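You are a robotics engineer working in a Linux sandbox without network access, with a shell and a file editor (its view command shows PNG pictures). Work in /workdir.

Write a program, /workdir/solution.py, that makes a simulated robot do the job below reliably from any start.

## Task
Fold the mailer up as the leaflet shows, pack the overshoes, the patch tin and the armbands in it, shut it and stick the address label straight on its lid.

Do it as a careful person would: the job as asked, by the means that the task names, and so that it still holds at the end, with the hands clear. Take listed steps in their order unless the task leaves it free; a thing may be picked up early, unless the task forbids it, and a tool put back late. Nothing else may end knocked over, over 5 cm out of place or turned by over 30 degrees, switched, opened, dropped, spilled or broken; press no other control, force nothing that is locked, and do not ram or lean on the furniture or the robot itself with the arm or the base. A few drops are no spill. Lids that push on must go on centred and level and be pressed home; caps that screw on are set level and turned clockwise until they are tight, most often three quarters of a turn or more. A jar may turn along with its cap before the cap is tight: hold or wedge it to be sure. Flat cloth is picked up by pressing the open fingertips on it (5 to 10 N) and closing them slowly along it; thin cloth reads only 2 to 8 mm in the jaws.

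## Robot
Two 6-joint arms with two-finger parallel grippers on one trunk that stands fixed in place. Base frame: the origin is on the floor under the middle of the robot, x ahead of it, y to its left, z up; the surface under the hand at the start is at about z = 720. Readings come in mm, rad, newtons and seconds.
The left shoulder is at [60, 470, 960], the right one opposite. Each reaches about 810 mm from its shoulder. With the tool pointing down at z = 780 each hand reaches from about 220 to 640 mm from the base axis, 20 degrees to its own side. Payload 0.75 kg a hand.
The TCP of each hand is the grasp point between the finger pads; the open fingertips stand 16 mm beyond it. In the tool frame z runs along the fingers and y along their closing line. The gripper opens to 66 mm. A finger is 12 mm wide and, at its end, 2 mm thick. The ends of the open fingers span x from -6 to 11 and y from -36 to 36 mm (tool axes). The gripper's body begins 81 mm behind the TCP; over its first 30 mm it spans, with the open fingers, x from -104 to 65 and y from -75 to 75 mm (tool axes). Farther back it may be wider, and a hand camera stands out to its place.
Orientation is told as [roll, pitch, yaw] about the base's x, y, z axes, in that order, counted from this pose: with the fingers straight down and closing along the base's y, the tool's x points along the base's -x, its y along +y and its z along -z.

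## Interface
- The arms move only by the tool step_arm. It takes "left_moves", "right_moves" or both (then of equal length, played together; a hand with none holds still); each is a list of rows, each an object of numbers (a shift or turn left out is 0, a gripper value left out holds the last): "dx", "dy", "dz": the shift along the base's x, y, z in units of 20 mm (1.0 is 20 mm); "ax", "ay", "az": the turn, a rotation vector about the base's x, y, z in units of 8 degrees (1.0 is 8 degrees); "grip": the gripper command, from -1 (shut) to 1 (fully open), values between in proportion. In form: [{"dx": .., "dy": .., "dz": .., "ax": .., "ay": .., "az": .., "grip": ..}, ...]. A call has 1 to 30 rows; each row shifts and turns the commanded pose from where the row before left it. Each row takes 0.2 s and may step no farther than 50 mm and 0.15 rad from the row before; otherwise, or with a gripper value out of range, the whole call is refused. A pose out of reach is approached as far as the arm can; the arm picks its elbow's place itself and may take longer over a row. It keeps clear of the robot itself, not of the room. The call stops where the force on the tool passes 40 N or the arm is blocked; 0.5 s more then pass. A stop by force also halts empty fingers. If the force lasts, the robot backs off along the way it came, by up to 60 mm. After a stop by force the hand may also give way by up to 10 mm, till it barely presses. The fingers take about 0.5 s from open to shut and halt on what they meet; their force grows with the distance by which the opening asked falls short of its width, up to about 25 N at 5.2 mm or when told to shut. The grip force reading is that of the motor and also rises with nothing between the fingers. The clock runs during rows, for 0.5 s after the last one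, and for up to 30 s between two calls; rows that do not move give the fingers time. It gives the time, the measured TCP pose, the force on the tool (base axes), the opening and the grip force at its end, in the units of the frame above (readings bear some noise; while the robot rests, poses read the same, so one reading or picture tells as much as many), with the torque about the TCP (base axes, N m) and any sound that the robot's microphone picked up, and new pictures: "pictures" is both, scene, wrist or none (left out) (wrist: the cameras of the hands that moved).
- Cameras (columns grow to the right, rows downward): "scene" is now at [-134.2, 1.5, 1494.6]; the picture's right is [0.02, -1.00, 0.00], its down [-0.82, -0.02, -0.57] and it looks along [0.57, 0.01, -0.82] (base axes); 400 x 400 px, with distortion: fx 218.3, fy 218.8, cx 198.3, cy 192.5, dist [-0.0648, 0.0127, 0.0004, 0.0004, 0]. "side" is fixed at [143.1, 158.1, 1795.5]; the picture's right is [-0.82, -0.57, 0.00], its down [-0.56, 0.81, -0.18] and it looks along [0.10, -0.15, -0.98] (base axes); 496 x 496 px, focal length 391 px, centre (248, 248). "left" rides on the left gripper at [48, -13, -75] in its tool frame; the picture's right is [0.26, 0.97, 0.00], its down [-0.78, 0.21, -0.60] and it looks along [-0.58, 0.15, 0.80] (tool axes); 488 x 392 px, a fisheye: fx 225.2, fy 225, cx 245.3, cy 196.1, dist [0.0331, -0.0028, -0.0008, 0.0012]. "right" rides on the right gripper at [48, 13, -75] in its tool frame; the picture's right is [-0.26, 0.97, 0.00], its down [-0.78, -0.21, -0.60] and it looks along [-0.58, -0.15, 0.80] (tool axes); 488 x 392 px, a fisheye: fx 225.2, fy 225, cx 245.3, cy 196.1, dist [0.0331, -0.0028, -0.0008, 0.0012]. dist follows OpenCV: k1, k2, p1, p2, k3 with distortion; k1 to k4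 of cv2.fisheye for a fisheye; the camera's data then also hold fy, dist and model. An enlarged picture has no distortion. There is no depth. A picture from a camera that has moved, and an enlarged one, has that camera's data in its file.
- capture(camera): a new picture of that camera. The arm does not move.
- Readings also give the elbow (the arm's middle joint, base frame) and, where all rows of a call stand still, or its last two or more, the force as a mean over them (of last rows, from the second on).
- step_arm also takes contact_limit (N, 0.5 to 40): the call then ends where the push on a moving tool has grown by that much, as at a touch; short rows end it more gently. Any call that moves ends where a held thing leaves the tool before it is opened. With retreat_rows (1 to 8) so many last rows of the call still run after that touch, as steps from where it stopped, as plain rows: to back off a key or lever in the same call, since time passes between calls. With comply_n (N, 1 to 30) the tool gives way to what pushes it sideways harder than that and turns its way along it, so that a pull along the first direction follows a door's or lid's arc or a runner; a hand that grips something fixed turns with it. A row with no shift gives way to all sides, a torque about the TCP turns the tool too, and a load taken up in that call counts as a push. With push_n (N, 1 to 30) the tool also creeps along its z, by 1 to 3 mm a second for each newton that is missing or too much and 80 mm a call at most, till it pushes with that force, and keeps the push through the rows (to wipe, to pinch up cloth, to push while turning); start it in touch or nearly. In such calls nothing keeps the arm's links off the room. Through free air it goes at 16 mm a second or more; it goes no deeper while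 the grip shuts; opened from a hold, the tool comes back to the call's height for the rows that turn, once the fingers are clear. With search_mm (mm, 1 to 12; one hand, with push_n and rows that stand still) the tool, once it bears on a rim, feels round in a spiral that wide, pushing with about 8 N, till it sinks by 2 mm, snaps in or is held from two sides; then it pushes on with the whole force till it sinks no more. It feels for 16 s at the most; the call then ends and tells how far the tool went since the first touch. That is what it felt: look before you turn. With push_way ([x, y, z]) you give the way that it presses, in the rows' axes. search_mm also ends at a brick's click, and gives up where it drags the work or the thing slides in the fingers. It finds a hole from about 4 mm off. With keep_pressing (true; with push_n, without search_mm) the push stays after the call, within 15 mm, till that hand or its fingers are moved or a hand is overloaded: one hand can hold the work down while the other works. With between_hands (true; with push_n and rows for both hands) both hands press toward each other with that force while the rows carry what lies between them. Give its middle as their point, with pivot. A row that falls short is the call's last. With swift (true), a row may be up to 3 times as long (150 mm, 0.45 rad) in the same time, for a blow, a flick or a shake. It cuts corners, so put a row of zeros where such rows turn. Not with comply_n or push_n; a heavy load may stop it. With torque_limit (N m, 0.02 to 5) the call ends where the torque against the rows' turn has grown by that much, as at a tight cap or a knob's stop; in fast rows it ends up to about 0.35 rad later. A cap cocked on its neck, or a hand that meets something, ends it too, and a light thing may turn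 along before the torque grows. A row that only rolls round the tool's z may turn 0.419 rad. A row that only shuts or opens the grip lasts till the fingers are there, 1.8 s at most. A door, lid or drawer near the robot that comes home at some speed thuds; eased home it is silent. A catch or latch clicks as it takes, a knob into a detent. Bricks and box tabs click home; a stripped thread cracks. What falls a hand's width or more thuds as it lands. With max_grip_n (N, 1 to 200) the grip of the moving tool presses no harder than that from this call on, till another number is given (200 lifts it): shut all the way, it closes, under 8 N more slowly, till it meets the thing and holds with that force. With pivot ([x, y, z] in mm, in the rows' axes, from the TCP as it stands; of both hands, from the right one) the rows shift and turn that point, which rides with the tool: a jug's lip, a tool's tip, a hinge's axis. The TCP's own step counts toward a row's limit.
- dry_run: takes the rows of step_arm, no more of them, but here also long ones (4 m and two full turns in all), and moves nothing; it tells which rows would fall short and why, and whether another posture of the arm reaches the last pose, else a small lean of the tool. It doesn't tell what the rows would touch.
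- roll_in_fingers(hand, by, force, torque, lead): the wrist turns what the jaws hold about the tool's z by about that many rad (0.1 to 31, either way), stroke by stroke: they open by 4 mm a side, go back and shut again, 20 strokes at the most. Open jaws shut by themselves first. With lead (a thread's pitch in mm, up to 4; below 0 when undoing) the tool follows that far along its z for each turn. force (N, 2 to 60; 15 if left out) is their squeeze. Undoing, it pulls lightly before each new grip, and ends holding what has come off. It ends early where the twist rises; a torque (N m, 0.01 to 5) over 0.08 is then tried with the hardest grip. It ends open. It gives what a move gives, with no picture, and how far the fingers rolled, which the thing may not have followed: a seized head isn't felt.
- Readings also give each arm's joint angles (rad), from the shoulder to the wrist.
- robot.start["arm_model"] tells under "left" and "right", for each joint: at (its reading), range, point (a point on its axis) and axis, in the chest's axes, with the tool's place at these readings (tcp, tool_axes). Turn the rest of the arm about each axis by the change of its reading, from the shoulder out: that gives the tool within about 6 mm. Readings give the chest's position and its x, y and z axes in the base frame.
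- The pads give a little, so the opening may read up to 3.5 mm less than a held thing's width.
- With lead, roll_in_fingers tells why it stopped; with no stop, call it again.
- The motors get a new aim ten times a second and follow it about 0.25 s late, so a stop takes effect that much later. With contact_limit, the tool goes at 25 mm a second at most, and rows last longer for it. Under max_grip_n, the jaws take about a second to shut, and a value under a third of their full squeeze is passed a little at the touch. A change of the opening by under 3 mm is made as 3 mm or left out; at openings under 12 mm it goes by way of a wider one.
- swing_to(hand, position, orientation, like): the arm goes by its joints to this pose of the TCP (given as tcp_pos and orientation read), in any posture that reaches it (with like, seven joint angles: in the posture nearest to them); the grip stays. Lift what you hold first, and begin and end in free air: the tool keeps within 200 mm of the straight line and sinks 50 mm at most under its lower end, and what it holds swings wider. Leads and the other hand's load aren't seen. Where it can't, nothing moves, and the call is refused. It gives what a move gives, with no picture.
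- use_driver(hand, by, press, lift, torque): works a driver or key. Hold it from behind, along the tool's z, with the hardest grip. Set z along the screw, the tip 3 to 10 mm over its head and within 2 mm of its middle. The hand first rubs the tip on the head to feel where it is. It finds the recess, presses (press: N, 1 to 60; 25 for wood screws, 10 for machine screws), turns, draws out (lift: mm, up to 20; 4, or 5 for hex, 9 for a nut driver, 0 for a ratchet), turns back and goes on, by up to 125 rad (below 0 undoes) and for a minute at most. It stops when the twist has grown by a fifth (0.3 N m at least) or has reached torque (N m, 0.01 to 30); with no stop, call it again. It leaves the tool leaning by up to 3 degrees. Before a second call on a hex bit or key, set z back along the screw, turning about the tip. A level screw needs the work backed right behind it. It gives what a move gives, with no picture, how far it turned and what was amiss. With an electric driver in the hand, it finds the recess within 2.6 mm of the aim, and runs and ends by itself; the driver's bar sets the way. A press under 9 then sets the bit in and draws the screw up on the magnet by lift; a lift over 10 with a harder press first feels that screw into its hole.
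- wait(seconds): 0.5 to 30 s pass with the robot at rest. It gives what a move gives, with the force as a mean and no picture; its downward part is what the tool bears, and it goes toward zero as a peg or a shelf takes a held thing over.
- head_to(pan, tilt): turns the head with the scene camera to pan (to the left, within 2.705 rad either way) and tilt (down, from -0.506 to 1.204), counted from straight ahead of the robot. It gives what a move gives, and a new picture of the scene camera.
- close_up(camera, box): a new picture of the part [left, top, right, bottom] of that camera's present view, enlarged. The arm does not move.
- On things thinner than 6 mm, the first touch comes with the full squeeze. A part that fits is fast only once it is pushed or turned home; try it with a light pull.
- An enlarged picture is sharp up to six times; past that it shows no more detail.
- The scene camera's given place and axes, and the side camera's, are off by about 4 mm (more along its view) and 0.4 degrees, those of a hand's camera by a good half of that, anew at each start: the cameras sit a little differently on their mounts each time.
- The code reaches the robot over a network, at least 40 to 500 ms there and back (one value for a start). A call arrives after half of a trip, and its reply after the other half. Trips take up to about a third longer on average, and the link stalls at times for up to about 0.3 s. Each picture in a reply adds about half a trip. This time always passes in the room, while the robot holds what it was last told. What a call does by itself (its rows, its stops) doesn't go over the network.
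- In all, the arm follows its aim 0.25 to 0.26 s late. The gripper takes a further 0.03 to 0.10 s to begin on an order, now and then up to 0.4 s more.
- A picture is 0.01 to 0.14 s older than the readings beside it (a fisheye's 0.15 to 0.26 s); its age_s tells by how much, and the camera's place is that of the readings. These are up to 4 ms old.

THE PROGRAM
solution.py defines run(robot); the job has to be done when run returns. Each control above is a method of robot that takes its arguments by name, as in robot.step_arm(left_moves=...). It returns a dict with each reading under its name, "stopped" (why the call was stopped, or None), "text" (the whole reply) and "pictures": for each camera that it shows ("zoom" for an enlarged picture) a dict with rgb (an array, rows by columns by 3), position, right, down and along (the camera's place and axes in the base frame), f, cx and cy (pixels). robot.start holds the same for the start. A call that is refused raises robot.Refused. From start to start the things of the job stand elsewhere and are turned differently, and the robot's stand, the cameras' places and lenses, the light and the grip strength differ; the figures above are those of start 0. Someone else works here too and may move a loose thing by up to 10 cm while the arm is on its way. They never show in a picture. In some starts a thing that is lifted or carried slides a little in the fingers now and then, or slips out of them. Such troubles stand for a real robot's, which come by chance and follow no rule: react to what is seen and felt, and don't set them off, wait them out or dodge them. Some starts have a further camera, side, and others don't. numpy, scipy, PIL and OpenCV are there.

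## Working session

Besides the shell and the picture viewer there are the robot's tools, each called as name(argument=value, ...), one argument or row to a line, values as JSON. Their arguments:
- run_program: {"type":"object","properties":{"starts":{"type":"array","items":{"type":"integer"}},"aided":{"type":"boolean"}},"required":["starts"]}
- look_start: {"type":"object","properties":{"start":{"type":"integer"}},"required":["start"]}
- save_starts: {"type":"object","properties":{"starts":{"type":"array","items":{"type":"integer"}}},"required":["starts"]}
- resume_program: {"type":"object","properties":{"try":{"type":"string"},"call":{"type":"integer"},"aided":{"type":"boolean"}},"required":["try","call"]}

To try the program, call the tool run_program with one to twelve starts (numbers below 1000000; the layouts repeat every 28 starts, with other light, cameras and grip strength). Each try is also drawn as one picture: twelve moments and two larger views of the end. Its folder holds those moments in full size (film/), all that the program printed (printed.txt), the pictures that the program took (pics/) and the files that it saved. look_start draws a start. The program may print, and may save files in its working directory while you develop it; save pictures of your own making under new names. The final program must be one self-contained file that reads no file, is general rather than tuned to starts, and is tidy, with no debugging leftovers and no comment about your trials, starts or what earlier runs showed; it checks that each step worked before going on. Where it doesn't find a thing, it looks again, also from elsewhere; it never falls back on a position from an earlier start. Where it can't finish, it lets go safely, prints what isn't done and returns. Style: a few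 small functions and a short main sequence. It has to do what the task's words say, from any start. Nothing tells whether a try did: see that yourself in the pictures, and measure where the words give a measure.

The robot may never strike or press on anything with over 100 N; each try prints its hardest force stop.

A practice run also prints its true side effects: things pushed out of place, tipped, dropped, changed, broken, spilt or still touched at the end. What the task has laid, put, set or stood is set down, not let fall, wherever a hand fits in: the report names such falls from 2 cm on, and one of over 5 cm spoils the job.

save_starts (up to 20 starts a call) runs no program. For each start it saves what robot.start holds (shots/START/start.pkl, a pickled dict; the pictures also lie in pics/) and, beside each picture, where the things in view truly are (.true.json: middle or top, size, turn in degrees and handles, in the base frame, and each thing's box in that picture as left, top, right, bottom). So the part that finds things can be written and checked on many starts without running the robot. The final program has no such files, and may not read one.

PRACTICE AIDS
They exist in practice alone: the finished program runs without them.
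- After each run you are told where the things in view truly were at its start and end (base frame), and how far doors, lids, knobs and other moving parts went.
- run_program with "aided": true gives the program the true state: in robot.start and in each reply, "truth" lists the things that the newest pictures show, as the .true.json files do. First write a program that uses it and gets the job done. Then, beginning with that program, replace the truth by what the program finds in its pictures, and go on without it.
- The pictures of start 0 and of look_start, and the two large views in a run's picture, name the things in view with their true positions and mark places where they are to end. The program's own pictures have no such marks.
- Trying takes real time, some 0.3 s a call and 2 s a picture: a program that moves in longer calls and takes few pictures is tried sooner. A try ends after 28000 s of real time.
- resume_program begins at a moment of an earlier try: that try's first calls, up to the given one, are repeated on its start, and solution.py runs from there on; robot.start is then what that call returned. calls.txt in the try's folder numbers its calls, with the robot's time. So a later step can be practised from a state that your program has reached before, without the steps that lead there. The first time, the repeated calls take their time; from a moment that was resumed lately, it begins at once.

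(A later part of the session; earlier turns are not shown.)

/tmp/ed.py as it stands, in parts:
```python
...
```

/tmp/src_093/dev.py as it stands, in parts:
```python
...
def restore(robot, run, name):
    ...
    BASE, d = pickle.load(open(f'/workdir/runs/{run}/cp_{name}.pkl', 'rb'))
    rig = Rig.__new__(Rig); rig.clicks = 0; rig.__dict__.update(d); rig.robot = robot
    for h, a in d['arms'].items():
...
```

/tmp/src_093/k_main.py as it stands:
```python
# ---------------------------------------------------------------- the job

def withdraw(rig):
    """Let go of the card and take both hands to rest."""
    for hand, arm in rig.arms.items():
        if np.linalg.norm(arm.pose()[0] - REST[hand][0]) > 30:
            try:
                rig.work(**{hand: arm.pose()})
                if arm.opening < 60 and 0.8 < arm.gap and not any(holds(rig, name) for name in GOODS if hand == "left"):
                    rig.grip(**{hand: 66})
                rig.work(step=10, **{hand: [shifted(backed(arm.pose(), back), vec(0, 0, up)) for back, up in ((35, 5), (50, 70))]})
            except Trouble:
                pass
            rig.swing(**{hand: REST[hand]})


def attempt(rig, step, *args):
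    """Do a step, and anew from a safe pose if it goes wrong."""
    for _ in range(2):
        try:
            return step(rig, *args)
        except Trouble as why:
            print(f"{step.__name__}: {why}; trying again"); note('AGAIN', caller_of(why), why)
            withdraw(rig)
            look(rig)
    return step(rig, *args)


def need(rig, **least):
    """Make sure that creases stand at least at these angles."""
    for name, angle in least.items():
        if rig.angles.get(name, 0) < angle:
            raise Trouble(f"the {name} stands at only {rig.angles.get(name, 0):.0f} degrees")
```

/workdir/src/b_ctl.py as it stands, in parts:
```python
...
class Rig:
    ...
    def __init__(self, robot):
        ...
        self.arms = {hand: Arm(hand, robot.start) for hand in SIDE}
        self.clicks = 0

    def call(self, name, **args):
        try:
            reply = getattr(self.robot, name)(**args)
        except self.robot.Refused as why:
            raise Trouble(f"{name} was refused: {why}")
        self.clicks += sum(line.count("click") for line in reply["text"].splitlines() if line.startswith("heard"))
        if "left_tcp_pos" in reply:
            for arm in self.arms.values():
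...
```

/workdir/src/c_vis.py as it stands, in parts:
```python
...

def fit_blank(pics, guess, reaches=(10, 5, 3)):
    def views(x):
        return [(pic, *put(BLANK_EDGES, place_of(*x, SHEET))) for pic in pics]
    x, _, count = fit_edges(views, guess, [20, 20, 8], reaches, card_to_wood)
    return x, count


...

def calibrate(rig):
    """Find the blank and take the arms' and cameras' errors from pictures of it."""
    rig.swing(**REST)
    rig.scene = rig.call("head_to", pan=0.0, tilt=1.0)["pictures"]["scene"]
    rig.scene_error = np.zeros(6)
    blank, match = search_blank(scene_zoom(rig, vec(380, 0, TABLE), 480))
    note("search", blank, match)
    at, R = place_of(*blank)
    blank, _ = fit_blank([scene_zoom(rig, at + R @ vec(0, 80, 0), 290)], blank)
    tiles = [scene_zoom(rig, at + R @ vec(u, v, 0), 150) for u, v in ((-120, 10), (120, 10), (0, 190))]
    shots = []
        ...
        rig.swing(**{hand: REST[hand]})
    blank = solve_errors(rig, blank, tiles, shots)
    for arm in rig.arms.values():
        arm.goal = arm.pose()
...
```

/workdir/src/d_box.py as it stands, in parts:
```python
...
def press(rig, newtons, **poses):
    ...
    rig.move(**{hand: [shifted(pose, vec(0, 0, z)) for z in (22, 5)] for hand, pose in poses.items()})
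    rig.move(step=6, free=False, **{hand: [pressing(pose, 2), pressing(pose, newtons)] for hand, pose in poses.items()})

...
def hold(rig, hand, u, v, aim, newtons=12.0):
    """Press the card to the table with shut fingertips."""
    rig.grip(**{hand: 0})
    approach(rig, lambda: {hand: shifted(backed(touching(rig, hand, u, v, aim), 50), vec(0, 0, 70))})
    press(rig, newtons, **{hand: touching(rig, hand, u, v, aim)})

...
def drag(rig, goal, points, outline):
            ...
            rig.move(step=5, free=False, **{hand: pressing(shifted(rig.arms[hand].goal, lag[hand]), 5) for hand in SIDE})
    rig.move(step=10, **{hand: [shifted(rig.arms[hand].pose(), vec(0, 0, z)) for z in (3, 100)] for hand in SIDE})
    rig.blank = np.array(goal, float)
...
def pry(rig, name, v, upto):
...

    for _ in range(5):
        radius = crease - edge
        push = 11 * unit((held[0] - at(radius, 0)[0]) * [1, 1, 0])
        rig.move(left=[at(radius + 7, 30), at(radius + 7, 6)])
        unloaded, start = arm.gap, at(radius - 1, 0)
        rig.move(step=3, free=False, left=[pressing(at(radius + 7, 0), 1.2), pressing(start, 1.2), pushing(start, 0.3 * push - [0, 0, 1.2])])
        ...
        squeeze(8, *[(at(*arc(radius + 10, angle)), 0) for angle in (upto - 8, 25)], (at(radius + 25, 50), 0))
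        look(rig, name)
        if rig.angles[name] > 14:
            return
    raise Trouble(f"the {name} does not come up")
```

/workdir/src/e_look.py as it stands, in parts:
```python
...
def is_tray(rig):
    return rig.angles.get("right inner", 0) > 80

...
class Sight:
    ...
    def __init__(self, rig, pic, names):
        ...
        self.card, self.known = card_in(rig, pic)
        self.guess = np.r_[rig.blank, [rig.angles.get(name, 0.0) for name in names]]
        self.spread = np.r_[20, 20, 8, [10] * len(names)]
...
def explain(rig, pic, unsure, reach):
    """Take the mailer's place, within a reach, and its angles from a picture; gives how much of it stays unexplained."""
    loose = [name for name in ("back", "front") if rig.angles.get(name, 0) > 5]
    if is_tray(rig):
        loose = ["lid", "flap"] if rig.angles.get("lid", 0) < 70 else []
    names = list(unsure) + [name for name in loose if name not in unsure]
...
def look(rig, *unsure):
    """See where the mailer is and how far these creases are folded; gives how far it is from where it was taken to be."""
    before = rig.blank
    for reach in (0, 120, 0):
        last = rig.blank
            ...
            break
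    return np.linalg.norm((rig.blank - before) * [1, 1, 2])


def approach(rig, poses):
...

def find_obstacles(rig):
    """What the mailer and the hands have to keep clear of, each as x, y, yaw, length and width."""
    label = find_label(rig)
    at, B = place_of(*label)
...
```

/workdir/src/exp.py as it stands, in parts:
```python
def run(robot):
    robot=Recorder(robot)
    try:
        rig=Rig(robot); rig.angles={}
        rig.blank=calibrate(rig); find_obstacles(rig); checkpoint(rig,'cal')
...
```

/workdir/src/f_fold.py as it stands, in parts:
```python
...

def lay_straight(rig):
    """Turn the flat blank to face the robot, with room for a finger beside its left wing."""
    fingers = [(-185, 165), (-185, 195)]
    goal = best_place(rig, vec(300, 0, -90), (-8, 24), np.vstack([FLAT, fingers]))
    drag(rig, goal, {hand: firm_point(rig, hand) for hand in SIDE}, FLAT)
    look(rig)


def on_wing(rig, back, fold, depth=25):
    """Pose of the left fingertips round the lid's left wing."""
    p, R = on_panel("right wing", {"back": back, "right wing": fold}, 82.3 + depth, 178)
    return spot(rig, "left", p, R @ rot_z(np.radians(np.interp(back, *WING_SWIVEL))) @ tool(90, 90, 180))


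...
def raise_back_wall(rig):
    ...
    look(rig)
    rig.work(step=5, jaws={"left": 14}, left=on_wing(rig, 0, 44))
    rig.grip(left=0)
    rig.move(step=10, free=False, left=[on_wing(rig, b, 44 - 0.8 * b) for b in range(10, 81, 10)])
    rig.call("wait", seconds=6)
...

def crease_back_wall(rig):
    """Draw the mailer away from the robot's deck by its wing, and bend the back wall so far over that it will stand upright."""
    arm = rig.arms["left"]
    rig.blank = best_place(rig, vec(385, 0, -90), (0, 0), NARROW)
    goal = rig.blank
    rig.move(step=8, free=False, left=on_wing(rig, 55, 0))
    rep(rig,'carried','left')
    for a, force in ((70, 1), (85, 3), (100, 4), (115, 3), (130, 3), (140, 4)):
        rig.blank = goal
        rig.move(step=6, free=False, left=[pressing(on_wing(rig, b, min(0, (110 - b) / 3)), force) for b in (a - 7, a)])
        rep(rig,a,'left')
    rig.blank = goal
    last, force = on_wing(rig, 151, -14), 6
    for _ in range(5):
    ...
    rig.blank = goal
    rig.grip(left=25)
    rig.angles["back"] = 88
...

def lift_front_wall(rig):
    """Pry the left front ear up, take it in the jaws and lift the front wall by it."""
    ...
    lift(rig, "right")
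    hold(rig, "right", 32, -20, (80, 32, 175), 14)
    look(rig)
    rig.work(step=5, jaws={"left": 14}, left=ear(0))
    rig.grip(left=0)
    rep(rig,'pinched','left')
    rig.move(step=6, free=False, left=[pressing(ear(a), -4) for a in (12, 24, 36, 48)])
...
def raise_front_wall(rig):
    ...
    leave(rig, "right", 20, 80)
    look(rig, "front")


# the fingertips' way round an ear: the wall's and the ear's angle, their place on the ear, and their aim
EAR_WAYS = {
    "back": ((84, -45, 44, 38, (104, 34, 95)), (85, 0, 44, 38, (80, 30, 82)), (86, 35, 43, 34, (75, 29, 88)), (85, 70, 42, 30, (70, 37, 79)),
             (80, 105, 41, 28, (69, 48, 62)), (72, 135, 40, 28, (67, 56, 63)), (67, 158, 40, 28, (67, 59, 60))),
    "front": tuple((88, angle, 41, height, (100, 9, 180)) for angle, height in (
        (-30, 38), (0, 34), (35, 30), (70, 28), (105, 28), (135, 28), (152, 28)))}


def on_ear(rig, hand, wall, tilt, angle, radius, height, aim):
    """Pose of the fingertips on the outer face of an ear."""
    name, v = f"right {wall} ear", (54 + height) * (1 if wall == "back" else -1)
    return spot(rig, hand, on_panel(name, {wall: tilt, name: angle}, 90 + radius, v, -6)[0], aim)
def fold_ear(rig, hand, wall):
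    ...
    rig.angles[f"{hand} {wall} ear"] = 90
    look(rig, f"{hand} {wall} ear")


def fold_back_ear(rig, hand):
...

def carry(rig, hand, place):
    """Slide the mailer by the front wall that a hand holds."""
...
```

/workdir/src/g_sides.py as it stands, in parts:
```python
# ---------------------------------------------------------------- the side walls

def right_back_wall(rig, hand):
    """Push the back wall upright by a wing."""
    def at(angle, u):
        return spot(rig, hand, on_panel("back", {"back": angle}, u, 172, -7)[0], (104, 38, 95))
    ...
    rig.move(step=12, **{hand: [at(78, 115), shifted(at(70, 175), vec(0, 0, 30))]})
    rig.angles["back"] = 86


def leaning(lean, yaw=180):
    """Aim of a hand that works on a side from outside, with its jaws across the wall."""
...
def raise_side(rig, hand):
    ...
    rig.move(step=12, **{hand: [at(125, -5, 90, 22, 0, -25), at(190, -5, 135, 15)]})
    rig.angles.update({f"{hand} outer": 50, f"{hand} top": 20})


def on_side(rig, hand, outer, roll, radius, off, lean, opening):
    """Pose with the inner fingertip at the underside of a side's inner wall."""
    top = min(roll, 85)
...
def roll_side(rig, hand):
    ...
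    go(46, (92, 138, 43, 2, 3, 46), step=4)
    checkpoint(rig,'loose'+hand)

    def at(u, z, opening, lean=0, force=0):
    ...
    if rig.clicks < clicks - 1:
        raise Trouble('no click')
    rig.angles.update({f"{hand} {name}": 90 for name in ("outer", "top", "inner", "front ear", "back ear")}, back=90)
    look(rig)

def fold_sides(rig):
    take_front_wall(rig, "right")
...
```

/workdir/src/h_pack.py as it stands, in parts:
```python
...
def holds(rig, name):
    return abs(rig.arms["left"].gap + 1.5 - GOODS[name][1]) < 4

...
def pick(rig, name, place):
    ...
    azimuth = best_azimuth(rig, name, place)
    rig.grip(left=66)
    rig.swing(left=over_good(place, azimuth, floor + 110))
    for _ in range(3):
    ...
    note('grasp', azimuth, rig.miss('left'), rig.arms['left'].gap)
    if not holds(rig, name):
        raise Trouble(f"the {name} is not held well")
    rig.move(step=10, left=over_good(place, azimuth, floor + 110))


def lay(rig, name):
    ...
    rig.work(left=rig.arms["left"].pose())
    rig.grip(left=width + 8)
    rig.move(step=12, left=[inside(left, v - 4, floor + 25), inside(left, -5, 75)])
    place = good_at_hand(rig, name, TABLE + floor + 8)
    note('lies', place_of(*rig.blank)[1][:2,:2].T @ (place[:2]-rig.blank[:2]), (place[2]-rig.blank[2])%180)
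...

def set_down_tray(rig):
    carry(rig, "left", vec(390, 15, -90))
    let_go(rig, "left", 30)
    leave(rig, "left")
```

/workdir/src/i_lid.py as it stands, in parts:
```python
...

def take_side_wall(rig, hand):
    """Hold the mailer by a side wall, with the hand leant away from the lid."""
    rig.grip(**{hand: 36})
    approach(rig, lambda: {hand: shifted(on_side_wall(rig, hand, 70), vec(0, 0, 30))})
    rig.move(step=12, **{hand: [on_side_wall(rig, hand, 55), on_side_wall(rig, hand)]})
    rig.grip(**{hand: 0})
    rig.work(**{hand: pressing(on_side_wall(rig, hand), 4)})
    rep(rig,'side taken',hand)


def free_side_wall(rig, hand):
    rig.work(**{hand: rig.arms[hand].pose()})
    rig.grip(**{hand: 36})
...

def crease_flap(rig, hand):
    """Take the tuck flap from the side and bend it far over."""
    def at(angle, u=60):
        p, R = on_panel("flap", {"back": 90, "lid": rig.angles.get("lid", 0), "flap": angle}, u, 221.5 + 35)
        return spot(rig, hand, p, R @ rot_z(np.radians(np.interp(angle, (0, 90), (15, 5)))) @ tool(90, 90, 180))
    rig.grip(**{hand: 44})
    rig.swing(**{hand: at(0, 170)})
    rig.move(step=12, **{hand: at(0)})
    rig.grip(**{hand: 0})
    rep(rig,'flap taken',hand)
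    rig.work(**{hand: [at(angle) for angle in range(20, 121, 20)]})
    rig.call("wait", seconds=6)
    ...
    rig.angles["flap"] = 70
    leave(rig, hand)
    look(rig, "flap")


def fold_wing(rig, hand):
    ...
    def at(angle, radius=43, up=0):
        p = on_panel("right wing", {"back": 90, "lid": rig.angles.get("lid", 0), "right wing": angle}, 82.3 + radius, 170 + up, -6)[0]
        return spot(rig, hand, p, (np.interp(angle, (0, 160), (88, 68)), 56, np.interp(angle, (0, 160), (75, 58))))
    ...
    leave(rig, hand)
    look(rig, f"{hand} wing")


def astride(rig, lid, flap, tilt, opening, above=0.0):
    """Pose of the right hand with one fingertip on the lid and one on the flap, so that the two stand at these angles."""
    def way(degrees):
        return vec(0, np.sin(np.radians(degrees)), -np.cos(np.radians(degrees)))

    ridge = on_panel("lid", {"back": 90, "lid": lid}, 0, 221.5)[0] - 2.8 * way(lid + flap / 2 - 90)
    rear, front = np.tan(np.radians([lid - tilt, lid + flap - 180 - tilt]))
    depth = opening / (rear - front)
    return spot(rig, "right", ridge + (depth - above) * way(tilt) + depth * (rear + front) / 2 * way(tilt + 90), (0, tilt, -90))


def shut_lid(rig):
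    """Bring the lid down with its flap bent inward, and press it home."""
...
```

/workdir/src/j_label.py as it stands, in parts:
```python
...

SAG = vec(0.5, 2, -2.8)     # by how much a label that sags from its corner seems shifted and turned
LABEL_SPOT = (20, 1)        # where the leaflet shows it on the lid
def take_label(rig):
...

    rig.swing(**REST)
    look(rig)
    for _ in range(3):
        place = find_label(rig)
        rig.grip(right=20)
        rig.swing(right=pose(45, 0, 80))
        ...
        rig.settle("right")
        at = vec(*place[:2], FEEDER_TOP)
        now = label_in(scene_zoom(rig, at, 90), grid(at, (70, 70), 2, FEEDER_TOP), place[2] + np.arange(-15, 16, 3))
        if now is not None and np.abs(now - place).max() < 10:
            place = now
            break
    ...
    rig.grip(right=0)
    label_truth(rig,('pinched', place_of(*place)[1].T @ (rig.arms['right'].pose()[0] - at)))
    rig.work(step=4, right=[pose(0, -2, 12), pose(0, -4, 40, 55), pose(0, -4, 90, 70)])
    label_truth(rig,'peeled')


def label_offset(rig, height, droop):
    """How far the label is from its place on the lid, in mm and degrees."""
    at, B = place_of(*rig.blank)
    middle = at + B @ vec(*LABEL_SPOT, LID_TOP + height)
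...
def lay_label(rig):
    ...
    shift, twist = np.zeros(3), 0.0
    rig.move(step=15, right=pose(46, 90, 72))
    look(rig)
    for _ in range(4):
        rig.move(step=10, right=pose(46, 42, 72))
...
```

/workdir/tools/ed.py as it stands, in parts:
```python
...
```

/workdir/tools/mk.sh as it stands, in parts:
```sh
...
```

View /workdir/runs/091_start11/film.png

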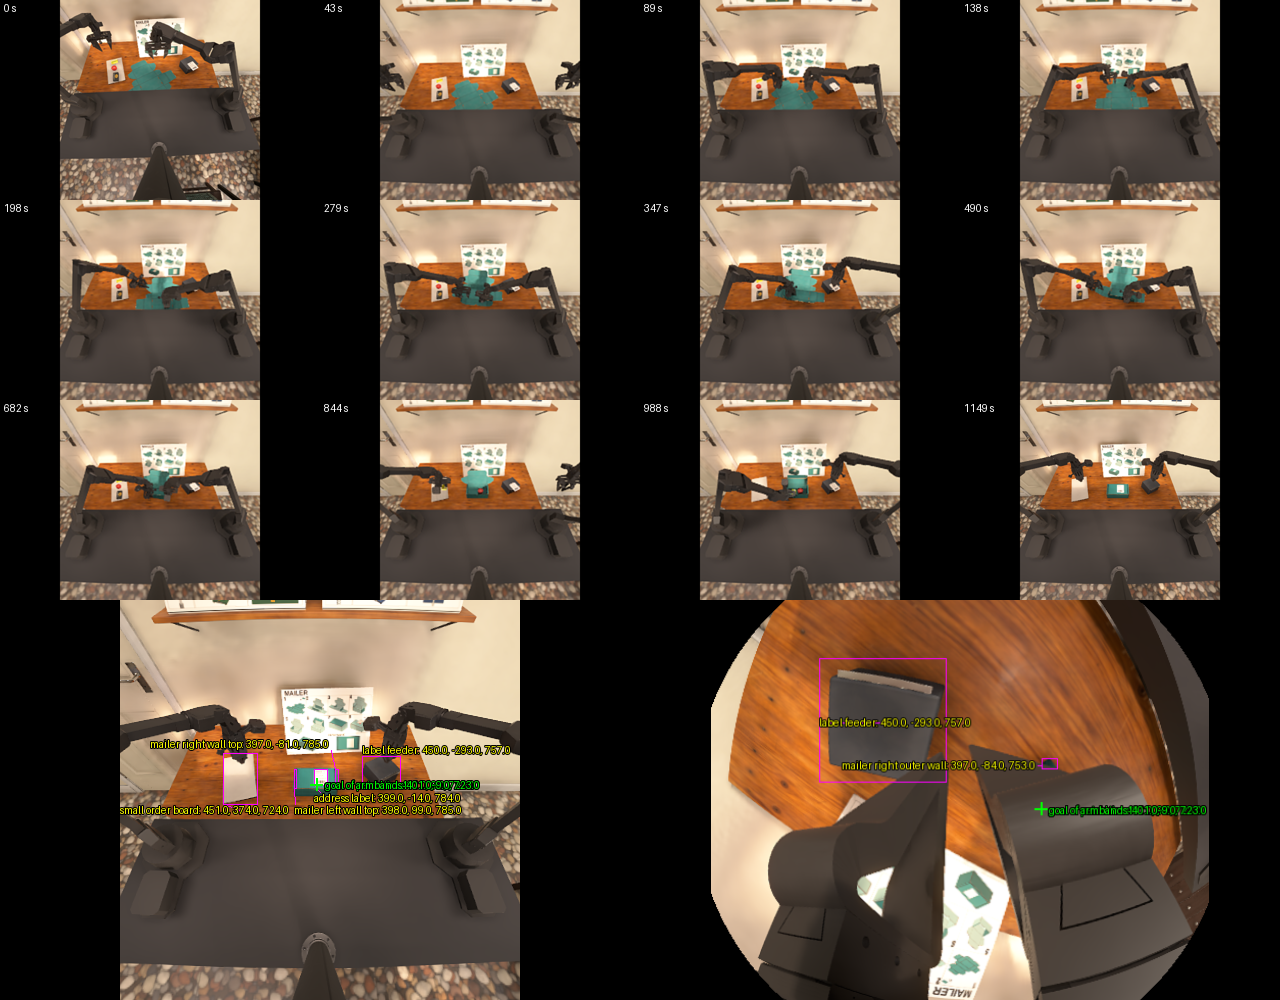

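```bash
cd /workdir && cat > /tmp/e1.py <<'EOF'
exec(open('/workdir/tools/ed.py').read())
sub('b_ctl', '''        self.clicks = 0

    def call''', '''        self.clicks = 0
        self.blank = None       # the mailer's place: x, y and yaw
        self.angles = {}        # how far its creases are folded
        self.taken = {}         # for a hand that carries something, the pose in which it took it

    def angle(self, crease):
        return self.angles.get(crease, 0.0)

    def call''')
sub('c_vis', '''def calibrate(rig):
    """Find the blank and take the arms' and cameras' errors from pictures of it."""
    rig.swing(**REST)
    rig.scene = rig.call("head_to", pan=0.0, tilt=1.0)["pictures"]["scene"]
    rig.scene_error = np.zeros(6)
    blank, match = search_blank(scene_zoom(rig, vec(380, 0, TABLE), 480))
    note("search", blank, match)
    at, R = place_of(*blank)
    blank, _ = fit_blank([scene_zoom(rig, at + R @ vec(0, 80, 0), 290)], blank)
''', '''def calibrate(rig, pan):
    """The blank's place, with the arms' and cameras' errors taken from pictures of it; None if they do not agree."""
    def blank_now():
        return fit_blank(scene_zoom(rig, at + R @ vec(0, 80, 0), 290), rough)

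    for arm in rig.arms.values():
        arm.set_errors(np.zeros(18))
    rig.swing(**REST)
    rig.scene = rig.call("head_to", pan=pan, tilt=1.0)["pictures"]["scene"]
    rig.scene_error = np.zeros(6)
    rough, match = search_blank(scene_zoom(rig, vec(380, 0, TABLE), 480))
    note("search", rough, match)
    if match < 0.3:
        return None
    at, R = place_of(*rough)
    blank = blank_now()
''', '''    blank = solve_errors(rig, blank, tiles, shots)
''', '''    moved = np.abs(blank_now() - blank).max(); note('moved in survey', moved)
    if moved > 1.5:
        return None
    blank = solve_errors(rig, blank, tiles, shots)
''', '''def fit_blank(pics, guess, reaches=(10, 5, 3)):
    def views(x):
        return [(pic, *put(BLANK_EDGES, place_of(*x, SHEET))) for pic in pics]
    x, _, count = fit_edges(views, guess, [20, 20, 8], reaches, card_to_wood)
    return x, count
''', '''def fit_blank(pic, guess):
    return fit_edges(lambda x: [(pic, *put(BLANK_EDGES, place_of(*x, SHEET)))], guess, [20, 20, 8], (10, 5, 3), card_to_wood)[0]
''')
sub('d_box', '''    for _ in range(5):
        radius = crease - edge
''', '''    for _ in range(5):
        if rig.angle(name) > 12:
            break
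        radius = crease - edge
''', '''        look(rig, name)
        if rig.angles[name] > 14:
            return
    raise Trouble(f"the {name} does not come up")''', '''        look(rig, name)
    need(rig, name, 12)


def pinch(rig, hand, what, thickness=2.0):
    """Shut a hand, and make sure that it has card between its fingers."""
    rig.grip(**{hand: 0})
    if not 0.45 * thickness < rig.arms[hand].gap < thickness + 4:
        raise Trouble(f"the {hand} hand has missed the {what}")''')
sub('e_look', '''rig.angles.get("right inner", 0) > 80''', '''rig.angle("right inner") > 80''',
'''[rig.angles.get(name, 0.0) for name in names]''', '''[rig.angle(name) for name in names]''',
'''if rig.angles.get(name, 0) > 5]''', '''if rig.angle(name) > 5]''',
'''if rig.angles.get("lid", 0) < 70 else''', '''if rig.angle("lid") < 70 else''',
'''            break
    return np.linalg.norm((rig.blank - before) * [1, 1, 2])
''', '''            break
    if doubt > 600:
        rig.blank, rig.angles = before, angles
        raise Trouble("the mailer does not look as it should")
    return np.linalg.norm((rig.blank - before) * [1, 1, 2])


def need(rig, crease, least):
    """Make sure that a crease has been seen to stand at least at an angle."""
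    if rig.angle(crease) < least:
        raise Trouble(f"the {crease} crease stands at only {rig.angle(crease):.0f} degrees")
''', '''    before = rig.blank
    for reach in (0, 120, 0):''', '''    before, angles = rig.blank, rig.angles
    for reach in (0, 120, 0):''',
'''def find_obstacles(rig):
    """What the mailer and the hands have to keep clear of, each as x, y, yaw, length and width."""
    label''', '''def survey(rig):
    """Find the mailer, and what it and the hands have to keep clear of, each as x, y, yaw, length and width."""
    for pan in (0.0, 0.0, 0.15, -0.15):
        rig.blank = calibrate(rig, pan)
        if rig.blank is not None:
            break
    else:
        raise Trouble("the flat mailer is not to be seen")
    label''')
cut('f_fold', 'def lay_straight', 'def on_wing', '''def lay_straight(rig):
    """Turn the flat blank to face the robot, with room for a finger beside its left wing."""
    fingers = [(-185, 165), (-185, 195)]
    goal = best_place(rig, vec(302, 0, -90), (0, 16), np.vstack([FLAT, fingers]))
    for _ in range(4):
        if rig.blank[0] > 286 and np.all(np.abs(rig.blank - goal) < [18, 15, 5]):
            return
        drag(rig, goal, {hand: firm_point(rig, hand) for hand in SIDE}, FLAT)
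        look(rig)
    raise Trouble("the flat mailer cannot be slid into place")


''')
sub('f_fold', '''    rig.work(step=5, jaws={"left": 14}, left=on_wing(rig, 0, 44))
    rig.grip(left=0)
''', '''    rig.work(step=5, jaws={"left": 14}, left=on_wing(rig, 0, 44))
    pinch(rig, "left", "wing")
''', '''def crease_back_wall(rig):''', '''def retake_wing(rig):
    """Take the left wing from the side when the back wall is already half up."""
    def at(depth):
        return on_wing(rig, rig.angle("back"), rig.angle("left wing"), depth)

    rig.grip(left=36)
    approach(rig, lambda: {"left": shifted(at(110), vec(0, 0, 30))})
    rig.move(step=12, left=[at(80), at(25)])
    pinch(rig, "left", "wing")
    rig.work(left=on_wing(rig, 55, 0))


def crease_back_wall(rig):''', '''    arm = rig.arms["left"]
    rig.blank = best_place(rig, vec(385, 0, -90), (0, 0), NARROW)
    goal = rig.blank
''', '''    rig.blank = best_place(rig, vec(385, 0, -90), (0, 0), NARROW)
''', '''        rig.blank = goal
        rig.move(step=6''', '''        rig.move(step=6''', '''    rig.blank = goal
    last, force''', '''    last, force''', '''    rig.blank = goal
    rig.move(step=10''', '''    rig.move(step=10''', '''    rig.blank = goal
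    rig.grip(left=25)''', '''    rig.grip(left=25)''',
'''def lift_front_wall(rig):''', '''def stand_back_wall(rig):
    if rig.angle("back") < 40:
        lay_straight(rig)
        raise_back_wall(rig)
    else:
        retake_wing(rig)
    crease_back_wall(rig)
    need(rig, "back", 68)


def hold_base(rig):
    """Press the base down with the right hand, out of the way of the left and of the front wall."""
    hold(rig, "right", 32, -20, (80, 32, 175), 14)
    look(rig)


def lift_front_wall(rig):''', '''    hold(rig, "right", 32, -20, (80, 32, 175), 14)
    look(rig)
    rig.work(step=5, jaws={"left": 14}, left=ear(0))
    rig.grip(left=0)
''', '''    hold_base(rig)
    rig.work(step=5, jaws={"left": 14}, left=ear(0))
    pinch(rig, "left", "ear")
''', '''    look(rig, "front")


# the fingertips' way''', '''    look(rig, "front")


def stand_front_wall(rig):
    if rig.angle("front") < 10:
        lift_front_wall(rig)
        need(rig, "front", 10)
    else:
        hold_base(rig)
    raise_front_wall(rig)
    need(rig, "front", 30)


# the fingertips' way''', '''    look(rig, f"{hand} {wall} ear")
''', '''    look(rig, f"{hand} {wall} ear")
    need(rig, f"{hand} {wall} ear", 60)
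''', '''    rig.grip(**{hand: 0})
    rig.work(step=5, **{hand: pressing(on_front(rig, hand), 10)})
''', '''    pinch(rig, hand, "front wall", 3.0)
    rig.work(step=5, **{hand: pressing(on_front(rig, hand), 10)})
''')
sub('f_fold', 'pinch(rig, hand, "front wall", 3.0)', 'pinch(rig, hand, "front wall")')
cut('f_fold', 'def carry(rig', None, '''def carry(rig, hand, grasp, place, newtons):
    """Slide the mailer to a place with a hand that holds it, unless it is about there, and press it down."""
    if np.any(np.abs(place - rig.blank) > [12, 12, 5]):
        rig.work(**{hand: pressing(grasp(rig, hand), 1)})
        rig.blank = place
        rig.work(**{hand: [pressing(grasp(rig, hand), n) for n in (1, newtons)]})
    look(rig)


def free_front_wall(rig, hand):
    """Ease a hand's push, open it and draw it out upward."""
    rig.work(**{hand: rig.arms[hand].pose()})
    rig.grip(**{hand: 66})
    lift(rig, hand, 100)
    leave(rig, hand)
''')
sub('g_sides', '''    rig.angles.update({f"{hand} outer": 50, f"{hand} top": 20})
''', '''    rig.angles.update({f"{hand} outer": 50, f"{hand} top": 20})
    leave(rig, hand)
    look(rig, f"{hand} outer", f"{hand} top")
    need(rig, f"{hand} outer", 30)
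''', '''    leave(rig, hand)
    look(rig, f"{hand} outer", f"{hand} top")
    start =''', '''    start =''', '''    rig.angles["back"] = 86
''', '''    rig.angles["back"] = 86
    leave(rig, hand)
    look(rig)
''', '''        raise Trouble('no click')
''', '''        rig.angles.update({f"{hand} {name}": 48 for name in ("outer", "top", "inner")})
        raise Trouble(f"the {hand} side has not clicked in")
''')
cut('g_sides', 'def fold_sides', None, '''def place_for_side(rig, hand):
    """Where the mailer leaves room to fold a side; the right hand has to get past the label feeder."""
    if hand == "left":
        return best_place(rig, vec(385, 0, -90), (0, 0), NARROW)
    outline = np.vstack([np.maximum(NARROW, [-130, -200]), [(330, -60), (330, -10), (280, -35)]])
    return best_place(rig, vec(385, 0, -90), (-48, 0), outline, 18)


def fold_side(rig, hand):
    """Fold a front ear in and roll the side over both ears, while the other hand holds the front wall upright."""
    holder = OTHER[hand]
    take_front_wall(rig, holder)
    carry(rig, holder, on_front, place_for_side(rig, hand), 10)
    if rig.angle(f"{hand} front ear") < 60:
        fold_ear(rig, hand, "front")
    if rig.angle(f"{hand} outer") < 30:
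        raise_side(rig, hand)
    if hand == "left":
        right_back_wall(rig, hand)
    roll_side(rig, hand)
    if is_tray(rig):
        carry(rig, holder, on_front, TRAY, 1)
    free_front_wall(rig, holder)
''')
sub('g_sides', '''# ---------------------------------------------------------------- the side walls
''', '''# ---------------------------------------------------------------- the side walls

TRAY = vec(390, 15, -90)    # where the folded mailer is packed and shut

''', "    checkpoint(rig,'loose'+hand)\n", "")
sub('h_pack', '''    return abs(rig.arms["left"].gap''', '''    return "left" in rig.taken and abs(rig.arms["left"].gap''',
'''    rig.grip(left=66)
    rig.swing(left=over_good''', '''    rig.taken.clear()
    rig.grip(left=66)
    rig.swing(left=over_good''',
'''    if not holds(rig, name):
        raise Trouble(f"the {name} is not held well")
''', '''    rig.taken["left"] = rig.arms["left"].goal
    if not holds(rig, name):
        rig.taken.clear()
        raise Trouble(f"the {name} is not held well")
''', '''    rig.grip(left=width + 8)
''', '''    rig.grip(left=width + 8)
    rig.taken.clear()
''', '''    if not holds(rig, name):
        rig.swing(**REST)
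        look(rig)
''', '''    if not holds(rig, name):
        rig.taken.clear()
        rig.swing(**REST)
        fetch_tray(rig)
''')
sub('h_pack', '''    rig.taken.clear()
    rig.grip(left=66)
''', '''    rig.grip(left=66)
''')
cut('h_pack', '\n\ndef set_down_tray', None, '')
cut('i_lid', 'def take_side_wall', 'def free_side_wall', '''def take_side_wall(rig, hand):
    """Hold the mailer by a side wall, with the hand leant away from the lid, and in its place."""
    rig.grip(**{hand: 36})
    approach(rig, lambda: {hand: shifted(on_side_wall(rig, hand, 70), vec(0, 0, 30))})
    rig.move(step=12, **{hand: [on_side_wall(rig, hand, 55), on_side_wall(rig, hand)]})
    pinch(rig, hand, "side wall", 8.5)
    rig.work(**{hand: pressing(on_side_wall(rig, hand), 4)})
    rep(rig,'side taken',hand)
    carry(rig, hand, on_side_wall, TRAY if strayed(rig) else rig.blank, 4)


''')
sub('i_lid', '''def crease_flap''', '''def strayed(rig):
    return np.any(np.abs(rig.blank - TRAY) > [25, 40, 12])


def fetch_tray(rig):
    """Bring the open mailer back to its place if it has been moved."""
    look(rig)
    if strayed(rig):
        hand = "left" if rig.blank[1] > TRAY[1] else "right"
        take_side_wall(rig, hand)
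        free_side_wall(rig, hand)
        rig.swing(**REST)


def crease_flap''',
'''"lid": rig.angles.get("lid", 0), "flap"''', '''"lid": rig.angle("lid"), "flap"''',
'''"lid": rig.angles.get("lid", 0), "right wing"''', '''"lid": rig.angle("lid"), "right wing"''',
'''    rig.swing(**{hand: at(0, 170)})
    rig.move(step=12, **{hand: at(0)})
    rig.grip(**{hand: 0})
''', '''    rig.swing(**{hand: at(rig.angle("flap"), 170)})
    rig.move(step=12, **{hand: at(rig.angle("flap"))})
    pinch(rig, hand, "flap")
''', '''[at(angle) for angle in range(20, 121, 20)]''', '''[at(angle) for angle in np.linspace(rig.angle("flap"), 120, 7)[1:]]''',
'''    look(rig, "flap")
''', '''    look(rig, "flap")
    need(rig, "flap", 55)
''', '''    look(rig, f"{hand} wing")
''', '''    look(rig, f"{hand} wing")
    need(rig, f"{hand} wing", 70)


def fold_lid_side(rig, hand):
    """Fold a wing in, and the flap if it still stands out, while the other hand holds the mailer."""
    take_side_wall(rig, OTHER[hand])
    if rig.angle("flap") < 55:
        crease_flap(rig, hand)
    fold_wing(rig, hand)
    free_side_wall(rig, OTHER[hand])
''')
cut('i_lid', 'def shut_lid', None, '''def on_lid(rig, lid):
    """Pose of the open right hand with its rear fingertip on the lid."""
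    return spot(rig, "right", on_panel("lid", {"back": 90, "lid": lid}, 0, 188, -1.5)[0], (0, 10, -90), 1, 66)


def tuck_flap(rig):
    """Bring the lid down with its flap bent inward, until the flap is behind the front wall."""
    lids, tilts = (0, 10, 25, 40, 52, 61, 68), (0, 2, 7, 14, 21, 26, 30)
    start = np.clip(rig.angle("lid"), 0, 55) * (rig.angle("lid") > 10)

    def at(lid, flap, opening, above=0):
        return astride(rig, lid, flap, np.interp(lid, lids, tilts), opening, above)

    rig.grip(right=52)
    approach(rig, lambda: {"right": at(start, 90, 52, 60)})
    rig.move(right=shifted(at(start, 100, 40, 15), vec(4, 0, 0)))
    rig.work(step=5, right=shifted(at(start, 108, 40), vec(4, 0, 0)))
    for lid in lids:
        if lid > start:
            rig.work(step=5, jaws={"right": 38}, right=pushing(at(lid, 112, 38), 3 * rig.arms["right"].goal[1][:, 2]))
            rep(rig,lid,'right',1)
    rig.work(step=5, jaws={"right": 66}, right=pressing(on_lid(rig, 73), 3))
    rep(rig,'opened','right',1)


def lid_angle(rig):
    """How far the lid is shut, from how high its far edge stands at the front and at the back in a view from the side."""
    def top(v):
        heights = np.arange(40, 190, 0.5)
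        card = tealness(colours(pic, at + np.array([(-82, v, z) for z in heights]) @ B.T)) > 0.07
        return heights[np.convolve(card, np.ones(5), "same") > 2.5].max(initial=0)

    rig.grip(right=66)
    approach(rig, lambda: {"right": spot(rig, "right", (175, 0, 75), (90, 25, 90))})
    pic, (at, B) = hand_look(rig, "right"), place_of(*rig.blank)
    tops = [top(v) for v in (-40, -5, 35)]
    leave(rig, "right", 20, 30)
    note('lid tops', tops); WRIST.append(('lid', pic, rig.blank, tops, 0))
    if min(tops) < 50:
        raise Trouble("the hand does not see the lid")
    return 90 - np.degrees(np.arctan(max((tops[0] - tops[2]) / 75, (tops[1] - tops[2]) / 40 - 0.1)))


def shut_lid(rig):
    """Tuck the flap in and press the lid home."""
    if rig.angle("lid") < 70:
        fetch_tray(rig)
        tuck_flap(rig)
    else:
        rig.grip(right=66)
        approach(rig, lambda: {"right": shifted(on_lid(rig, 73), vec(0, 0, 70))})
        rig.move(right=on_lid(rig, 70))
    rig.angles.update({"lid": 90, "flap": 90, "left wing": 90, "right wing": 90})
    rig.work(step=5, right=[pressing(on_lid(rig, lid), newtons) for lid, newtons in ((80, 4), (90, 5), (90, 12))])
    rig.call("wait", seconds=10)
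    rep(rig,'pressed','right',1)
    lift(rig, "right", 80)
    rep(rig,'free','right',1)
    leave(rig, "right")
    rig.angles["lid"] = lid_angle(rig)
    need(rig, "lid", 85)


def keep_shut(rig):
    """Press the lid home again if it has come up."""
    rig.angles["lid"] = lid_angle(rig)
    if rig.angle("lid") < 85:
        shut_lid(rig)
''')
sub('j_label', 'SAG = vec(0.5, 2, -2.8) ', 'SAG = vec(-1.7, 2.5, -2)', '''middle


SAG''', '''middle
SAG''', '''    rig.swing(**REST)
    look(rig)
    for _ in range(3):
        place = find_label(rig)
''', '''    def still_there():
        at = vec(*place[:2], FEEDER_TOP)
        now = label_in(scene_zoom(rig, at, 90), grid(at, (70, 70), 2, FEEDER_TOP), place[2] + np.arange(-15, 16, 3))
        return now if now is not None and np.abs(now - place).max() < 10 else None

    rig.swing(**REST)
    look(rig)
    for _ in range(3):
        place = find_label(rig)
''', '''        at = vec(*place[:2], FEEDER_TOP)
        now = label_in(scene_zoom(rig, at, 90), grid(at, (70, 70), 2, FEEDER_TOP), place[2] + np.arange(-15, 16, 3))
        if now is not None and np.abs(now - place).max() < 10:
''', '''        now = still_there()
        if now is not None:
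''', '''    label_truth(rig,('pinched', place_of(*place)[1].T @ (rig.arms['right'].pose()[0] - at)))
''', '''    label_truth(rig,('pinched', place_of(*place)[1].T @ (rig.arms['right'].pose()[0] - vec(*place[:2], FEEDER_TOP))))
    taken = rig.arms["right"].goal
''', '''    label_truth(rig,'peeled')
''', '''    label_truth(rig,'peeled')
    rig.move(step=15, right=spot(rig, "right", (LABEL_SPOT[0] + 16, PINCH[1], LID_TOP + 90), (90, 72, 0)))
    if still_there() is not None:
        raise Trouble("the label has stayed on the feeder")
    rig.taken["right"] = taken
''', '''    rig.move(step=15, right=pose(46, 90, 72))
    look(rig)
''', '''    approach(rig, lambda: {"right": pose(46, 90, 72)})
''', '''    rig.work(step=4, right=backed(free, 50))
''', '''    rig.taken.clear()
    rig.work(step=4, right=backed(free, 50))
''', '''    label_offset(rig, 0, 0)
    label_truth(rig,'done')''', '''    label_truth(rig,'done')


def check_label(rig):
    look(rig)
    off = label_offset(rig, 0, 0)
    if np.any(np.abs(off) > [10, 10, 4]):
        raise Trouble(f"the label is {np.hypot(*off[:2]):.0f} mm and {abs(off[2]):.0f} degrees off its place")''')
open('/workdir/src/k_main.py','w').write('''# ---------------------------------------------------------------- the job

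# the steps in their order: what each does, its function with its arguments, and the creases that it moves
STEPS = [
    ("stand the back wall up", (stand_back_wall,), ("back", "left wing")),
    ("stand the front wall up", (stand_front_wall,), ("front", "left front ear")),
    *[(f"fold the {hand} back ear in", (fold_back_ear, hand), (f"{hand} back ear",)) for hand in ("right", "left")],
    *[(f"fold the {hand} side", (fold_side, hand), ("front", f"{hand} front ear", f"{hand} outer", f"{hand} top"))
      for hand in ("left", "right")],
    *[(f"pack the {name}", (pack, name), ()) for name in GOODS],
    *[(f"fold the {hand} wing in", (fold_lid_side, hand), ("flap", f"{hand} wing")) for hand in ("left", "right")],
    ("shut the lid", (shut_lid,), ()),
    ("take the label", (take_label,), ()),
    ("lay the label on the lid", (lay_label,), ()),
    ("press the label on", (rub_label,), ()),
    ("see that the lid stays shut", (keep_shut,), ()),
    ("see that the label is straight", (check_label,), ())]


def withdraw(rig):
    """Let go of the card and take both hands to rest, the more open one first."""
    for hand in sorted(SIDE, key=lambda hand: -rig.arms[hand].gap // 12):
        arm = rig.arms[hand]
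        if np.linalg.norm(arm.pose()[0] - REST[hand][0]) > 30:
            try:
                rig.work(**{hand: arm.pose()})
                if 0.8 < arm.gap < 60 and hand not in rig.taken:
                    rig.grip(**{hand: 66 if arm.pose()[0][2] < TABLE + 30 else max(36, arm.opening)})
                rig.work(step=10, **{hand: [shifted(backed(arm.pose(), back), vec(0, 0, up)) for back, up in ((35, 5), (50, 70))]})
            except Trouble:
                pass
            rig.swing(**{hand: REST[hand]})


def attempt(rig, words, step, creases):
    """Do a step; if it goes wrong, let go, see how things stand and do what is left of it."""
    for again in range(4):
        try:
            if again:
                withdraw(rig)
                look(rig, *creases)
            return step[0](rig, *step[1:])
        except Trouble as why:
            print(f"Trying to {words}: {why}."); note('AGAIN', caller_of(why), why)
    raise Trouble("it did not work in four tries")


def give_up(rig):
    """Put back what a hand still carries, and leave the work alone."""
    try:
        withdraw(rig)
        for hand, pose in list(rig.taken.items()):
            rig.swing(**{hand: shifted(pose, vec(0, 0, 90))})
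            rig.work(**{hand: shifted(pose, vec(0, 0, 2))})
            rig.grip(**{hand: 66 if hand == "left" else 20})
            del rig.taken[hand]
            withdraw(rig)
    except Trouble as why:
        print(f"Could not withdraw: {why}.")


def main(robot):
    rig, left = Rig(robot), list(STEPS)
    try:
        survey(rig); checkpoint(rig, 'survey')
        while left:
            attempt(rig, *left[0])
            left.pop(0); checkpoint(rig, f's{len(STEPS) - len(left)}')
        withdraw(rig)
        print("The mailer is folded, packed, shut and labelled.")
    except Exception as why:
        note(traceback.format_exc())
        give_up(rig)
        print(f"Stopped: {why}. Not done: " + "; ".join(words for words, _, _ in left) + ".")
''')
open('/workdir/src/full.txt','w').write('''def run(robot):
    try: main(Recorder(robot))
    finally: dev_save()
''')
sub('dev', "rig.clicks = 0; rig.__dict__", "rig.clicks = 0; rig.taken = {}; rig.__dict__")
open('/workdir/src/dev.py','a').write('''
def go_on(robot, run, name, first, last=None):
    """resume: steps first..last (1-based) from a checkpoint"""
    rig = restore(Recorder(robot), run, name)
    try:
        for k in range(first - 1, last or len(STEPS)):
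            attempt(rig, *STEPS[k]); checkpoint(rig, f's{k + 1}')
        print('DONE')
    except Exception as e: print(caller_of(e), repr(e)[:150]); note(traceback.format_exc())
    finally: dev_save()
''')
EOF
python3 /tmp/e1.py && grep -h "search" runs/09[13]*/notes.txt | cut -c1-80; grep CHECKPOINT runs/091_start11/notes.txt | tr '\n' ' '; grep -h "taken" runs/08[89]*/notes.txt runs/091*/notes.txt | awk '{print $NF}' | tr '\n' ' '
```

```text
[3] search [275. -40. -81.] 0.6994372
[3] search [280.  50. -63.] 0.691045
[3] search [260.  30. -75.] 0.6753942
[3] search [280.  45. -93.] 0.72647953
[3] search [305.  35. -96.] 0.78881496
[3] search [ 270.  -35. -111.] 0.66745734
[3] search [ 275.  -20. -123.] 0.6500285
[3] search [285. 110. -69.] 0.71440846
[3] search [275. -40. -81.] 0.69943714
[3] search [260.  30. -75.] 0.6753942
[3] search [ 270.  -35. -111.] 0.66833097
[3] search [285. 110. -69.] 0.71440846
[54] CHECKPOINT cal [63] CHECKPOINT straight [156] CHECKPOINT back [202] CHECKPOINT front [242] CHECKPOINT ears [260] CHECKPOINT ear [298] CHECKPOINT looseleft [320] CHECKPOINT left [347] CHECKPOINT ear2 [377] CHECKPOINT looseright [394] CHECKPOINT right [495] CHECKPOINT packed [554] CHECKPOINT wings [581] CHECKPOINT shut [597] CHECKPOINT label 2.0 2.0 3.6 1.8 3.8 1.9 3.5 2.0 8.4 1.7 8.4 3.5 2.2 8.6 2.0 8.6 2.8 2.0 8.5 1.8 8.5 3.4 1.9 8.4 1.9 8.4 2.0 2.0 8.6 2.0 8.6 
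```

```bash
cd /workdir && cat > /tmp/e2.py <<'EOF'
exec(open('/workdir/tools/ed.py').read())
sub('g_sides', '''    if hand == "left":
        right_back_wall(rig, hand)
    roll_side(rig, hand)
''', '''    if rig.angle("left inner") < 80:
        right_back_wall(rig, hand)
    if rig.angle(f"{hand} inner") < 80:
        roll_side(rig, hand)
''')
EOF
python3 /tmp/e2.py; cat > src/exp.py <<'EOF'
def run(robot): go_on(robot, '091_start11', 'wings', 12)
EOF
sh tools/mk.sh
```

```text
(no output)
```

resume_program(
  try="091_start11",
  call=554,
  aided=true,
)

```text
start 11: the program ran to its end; ended at 1172 s after 134 calls; force stops 0; side effects: none; picture: runs/094_start11/film.png
truly, at the start (base frame, mm): mailer middle [282.0, 44.0, 721.0], turned -62.0 degrees; overshoes middle [368.0, 354.0, 737.0], turned -172.0 degrees; mailer inside top [286.0, 46.0, 723.0], turned -62.0 degrees; patch tin middle [464.0, 383.0, 737.0], turned 104.0 degrees; armbands middle [543.0, 391.0, 737.0], turned 109.0 degrees; address label middle [412.0, -313.0, 795.0], turned -61.0 degrees; small order board middle [451.0, 374.0, 724.0], turned 104.0 degrees; mailer right outer wall middle [341.0, -66.0, 721.0], turned to -0.0 degrees (shut 90.0, open 0.0); mailer right back ear middle [410.0, -17.0, 721.0], turned to 0.0 degrees (shut 90.0, open 0.0); mailer right wall top middle [357.0, -97.0, 721.0], turned to 0.0 degrees (shut 90.0, open 0.0); mailer back wall middle [358.0, 84.0, 721.0], turned to -0.0 degrees (shut 90.0, open 0.0); mailer right inner wall middle [373.0, -127.0, 721.0], turned to 0.0 degrees (shut 90.0, open 0.0); mailer right front ear middle [261.0, -96.0, 721.0], turned to -0.0 degrees (shut 90.0, open 0.0); mailer right lid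 wing middle [481.0, 31.0, 721.0], turned to 0.0 degrees (shut 90.0, open 0.0); mailer front wall middle [207.0, 4.0, 721.0], turned to 0.0 degrees (shut 90.0, open 0.0); mailer left lid wing middle [383.0, 217.0, 721.0], turned to 0.0 degrees (shut 90.0, open 0.0)
truly, at the end (base frame, mm): mailer middle [384.0, 12.0, 721.0], turned -90.0 degrees; overshoes middle [388.0, -15.0, 731.0], turned 0.0 degrees; mailer inside top [388.0, 12.0, 723.0], turned -90.0 degrees; patch tin middle [390.0, -13.0, 748.0], turned 75.0 degrees; armbands middle [383.0, 48.0, 731.0], turned 0.0 degrees; address label middle [386.0, -10.0, 784.0], turned -90.0 degrees; label feeder middle [450.0, -293.0, 757.0], turned -61.0 degrees; mailer right wall top middle [384.0, -79.0, 785.0], turned to 82.8 degrees (shut 90.0, open 0.0); mailer left wall top middle [384.0, 102.0, 785.0], turned to 81.9 degrees (shut 90.0, open 0.0); mailer right outer wall middle [384.0, -82.0, 753.0], turned to 89.6 degrees (shut 90.0, open 0.0); mailer right front ear middle [353.0, -79.0, 752.0], turned to 89.5 degrees (shut 90.0, open 0.0); mailer right inner wall middle [384.0, -75.0, 754.0], turned to 96.5 degrees (shut 90.0, open 0.0); mailer right lid wing middle [385.0, -70.0, 759.0], turned to 90.6 degrees (shut 90.0, open 0.0); mailer left outer wall middle [384.0, 105.0, 753.0], turned to 89.6 degrees (shut 90.0, open 0.0); small order board middle [451.0, 374.0, 724.0], turned 104.0 degrees; mailer right back ear middle [414.0, -79.0, 751.0], turned to 89.5 degrees (shut 90.0, open 0.0)
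truly, parts that move: mailer right outer wall turns from 90 (shut) to 0 (open) degrees: -0 at the start, -0 to 90.5 on the way, 89.6 at the end; mailer right back ear turns from 90 (shut) to 0 (open) degrees: 0 at the start, -7.3 to 152 on the way, 89.5 at the end; mailer right wall top turns from 90 (shut) to 0 (open) degrees: 0 at the start, 0 to 99.4 on the way, 82.8 at the end; mailer back wall turns from 90 (shut) to 0 (open) degrees: -0 at the start, -0 to 144.6 on the way, 91 at the end; mailer right inner wall turns from 90 (shut) to 0 (open) degrees: 0 at the start, -0.1 to 101.2 on the way, 96.5 at the end; mailer right front ear turns from 90 (shut) to 0 (open) degrees: -0 at the start, -0 to 161.9 on the way, 89.5 at the end; mailer right lid wing turns from 90 (shut) to 0 (open) degrees: 0 at the start, 0 to 155.2 on the way, 90.6 at the end; mailer front wall turns from 90 (shut) to 0 (open) degrees: 0 at the start, 0 to 89.8 on the way, 89.4 at the end
DONE
```

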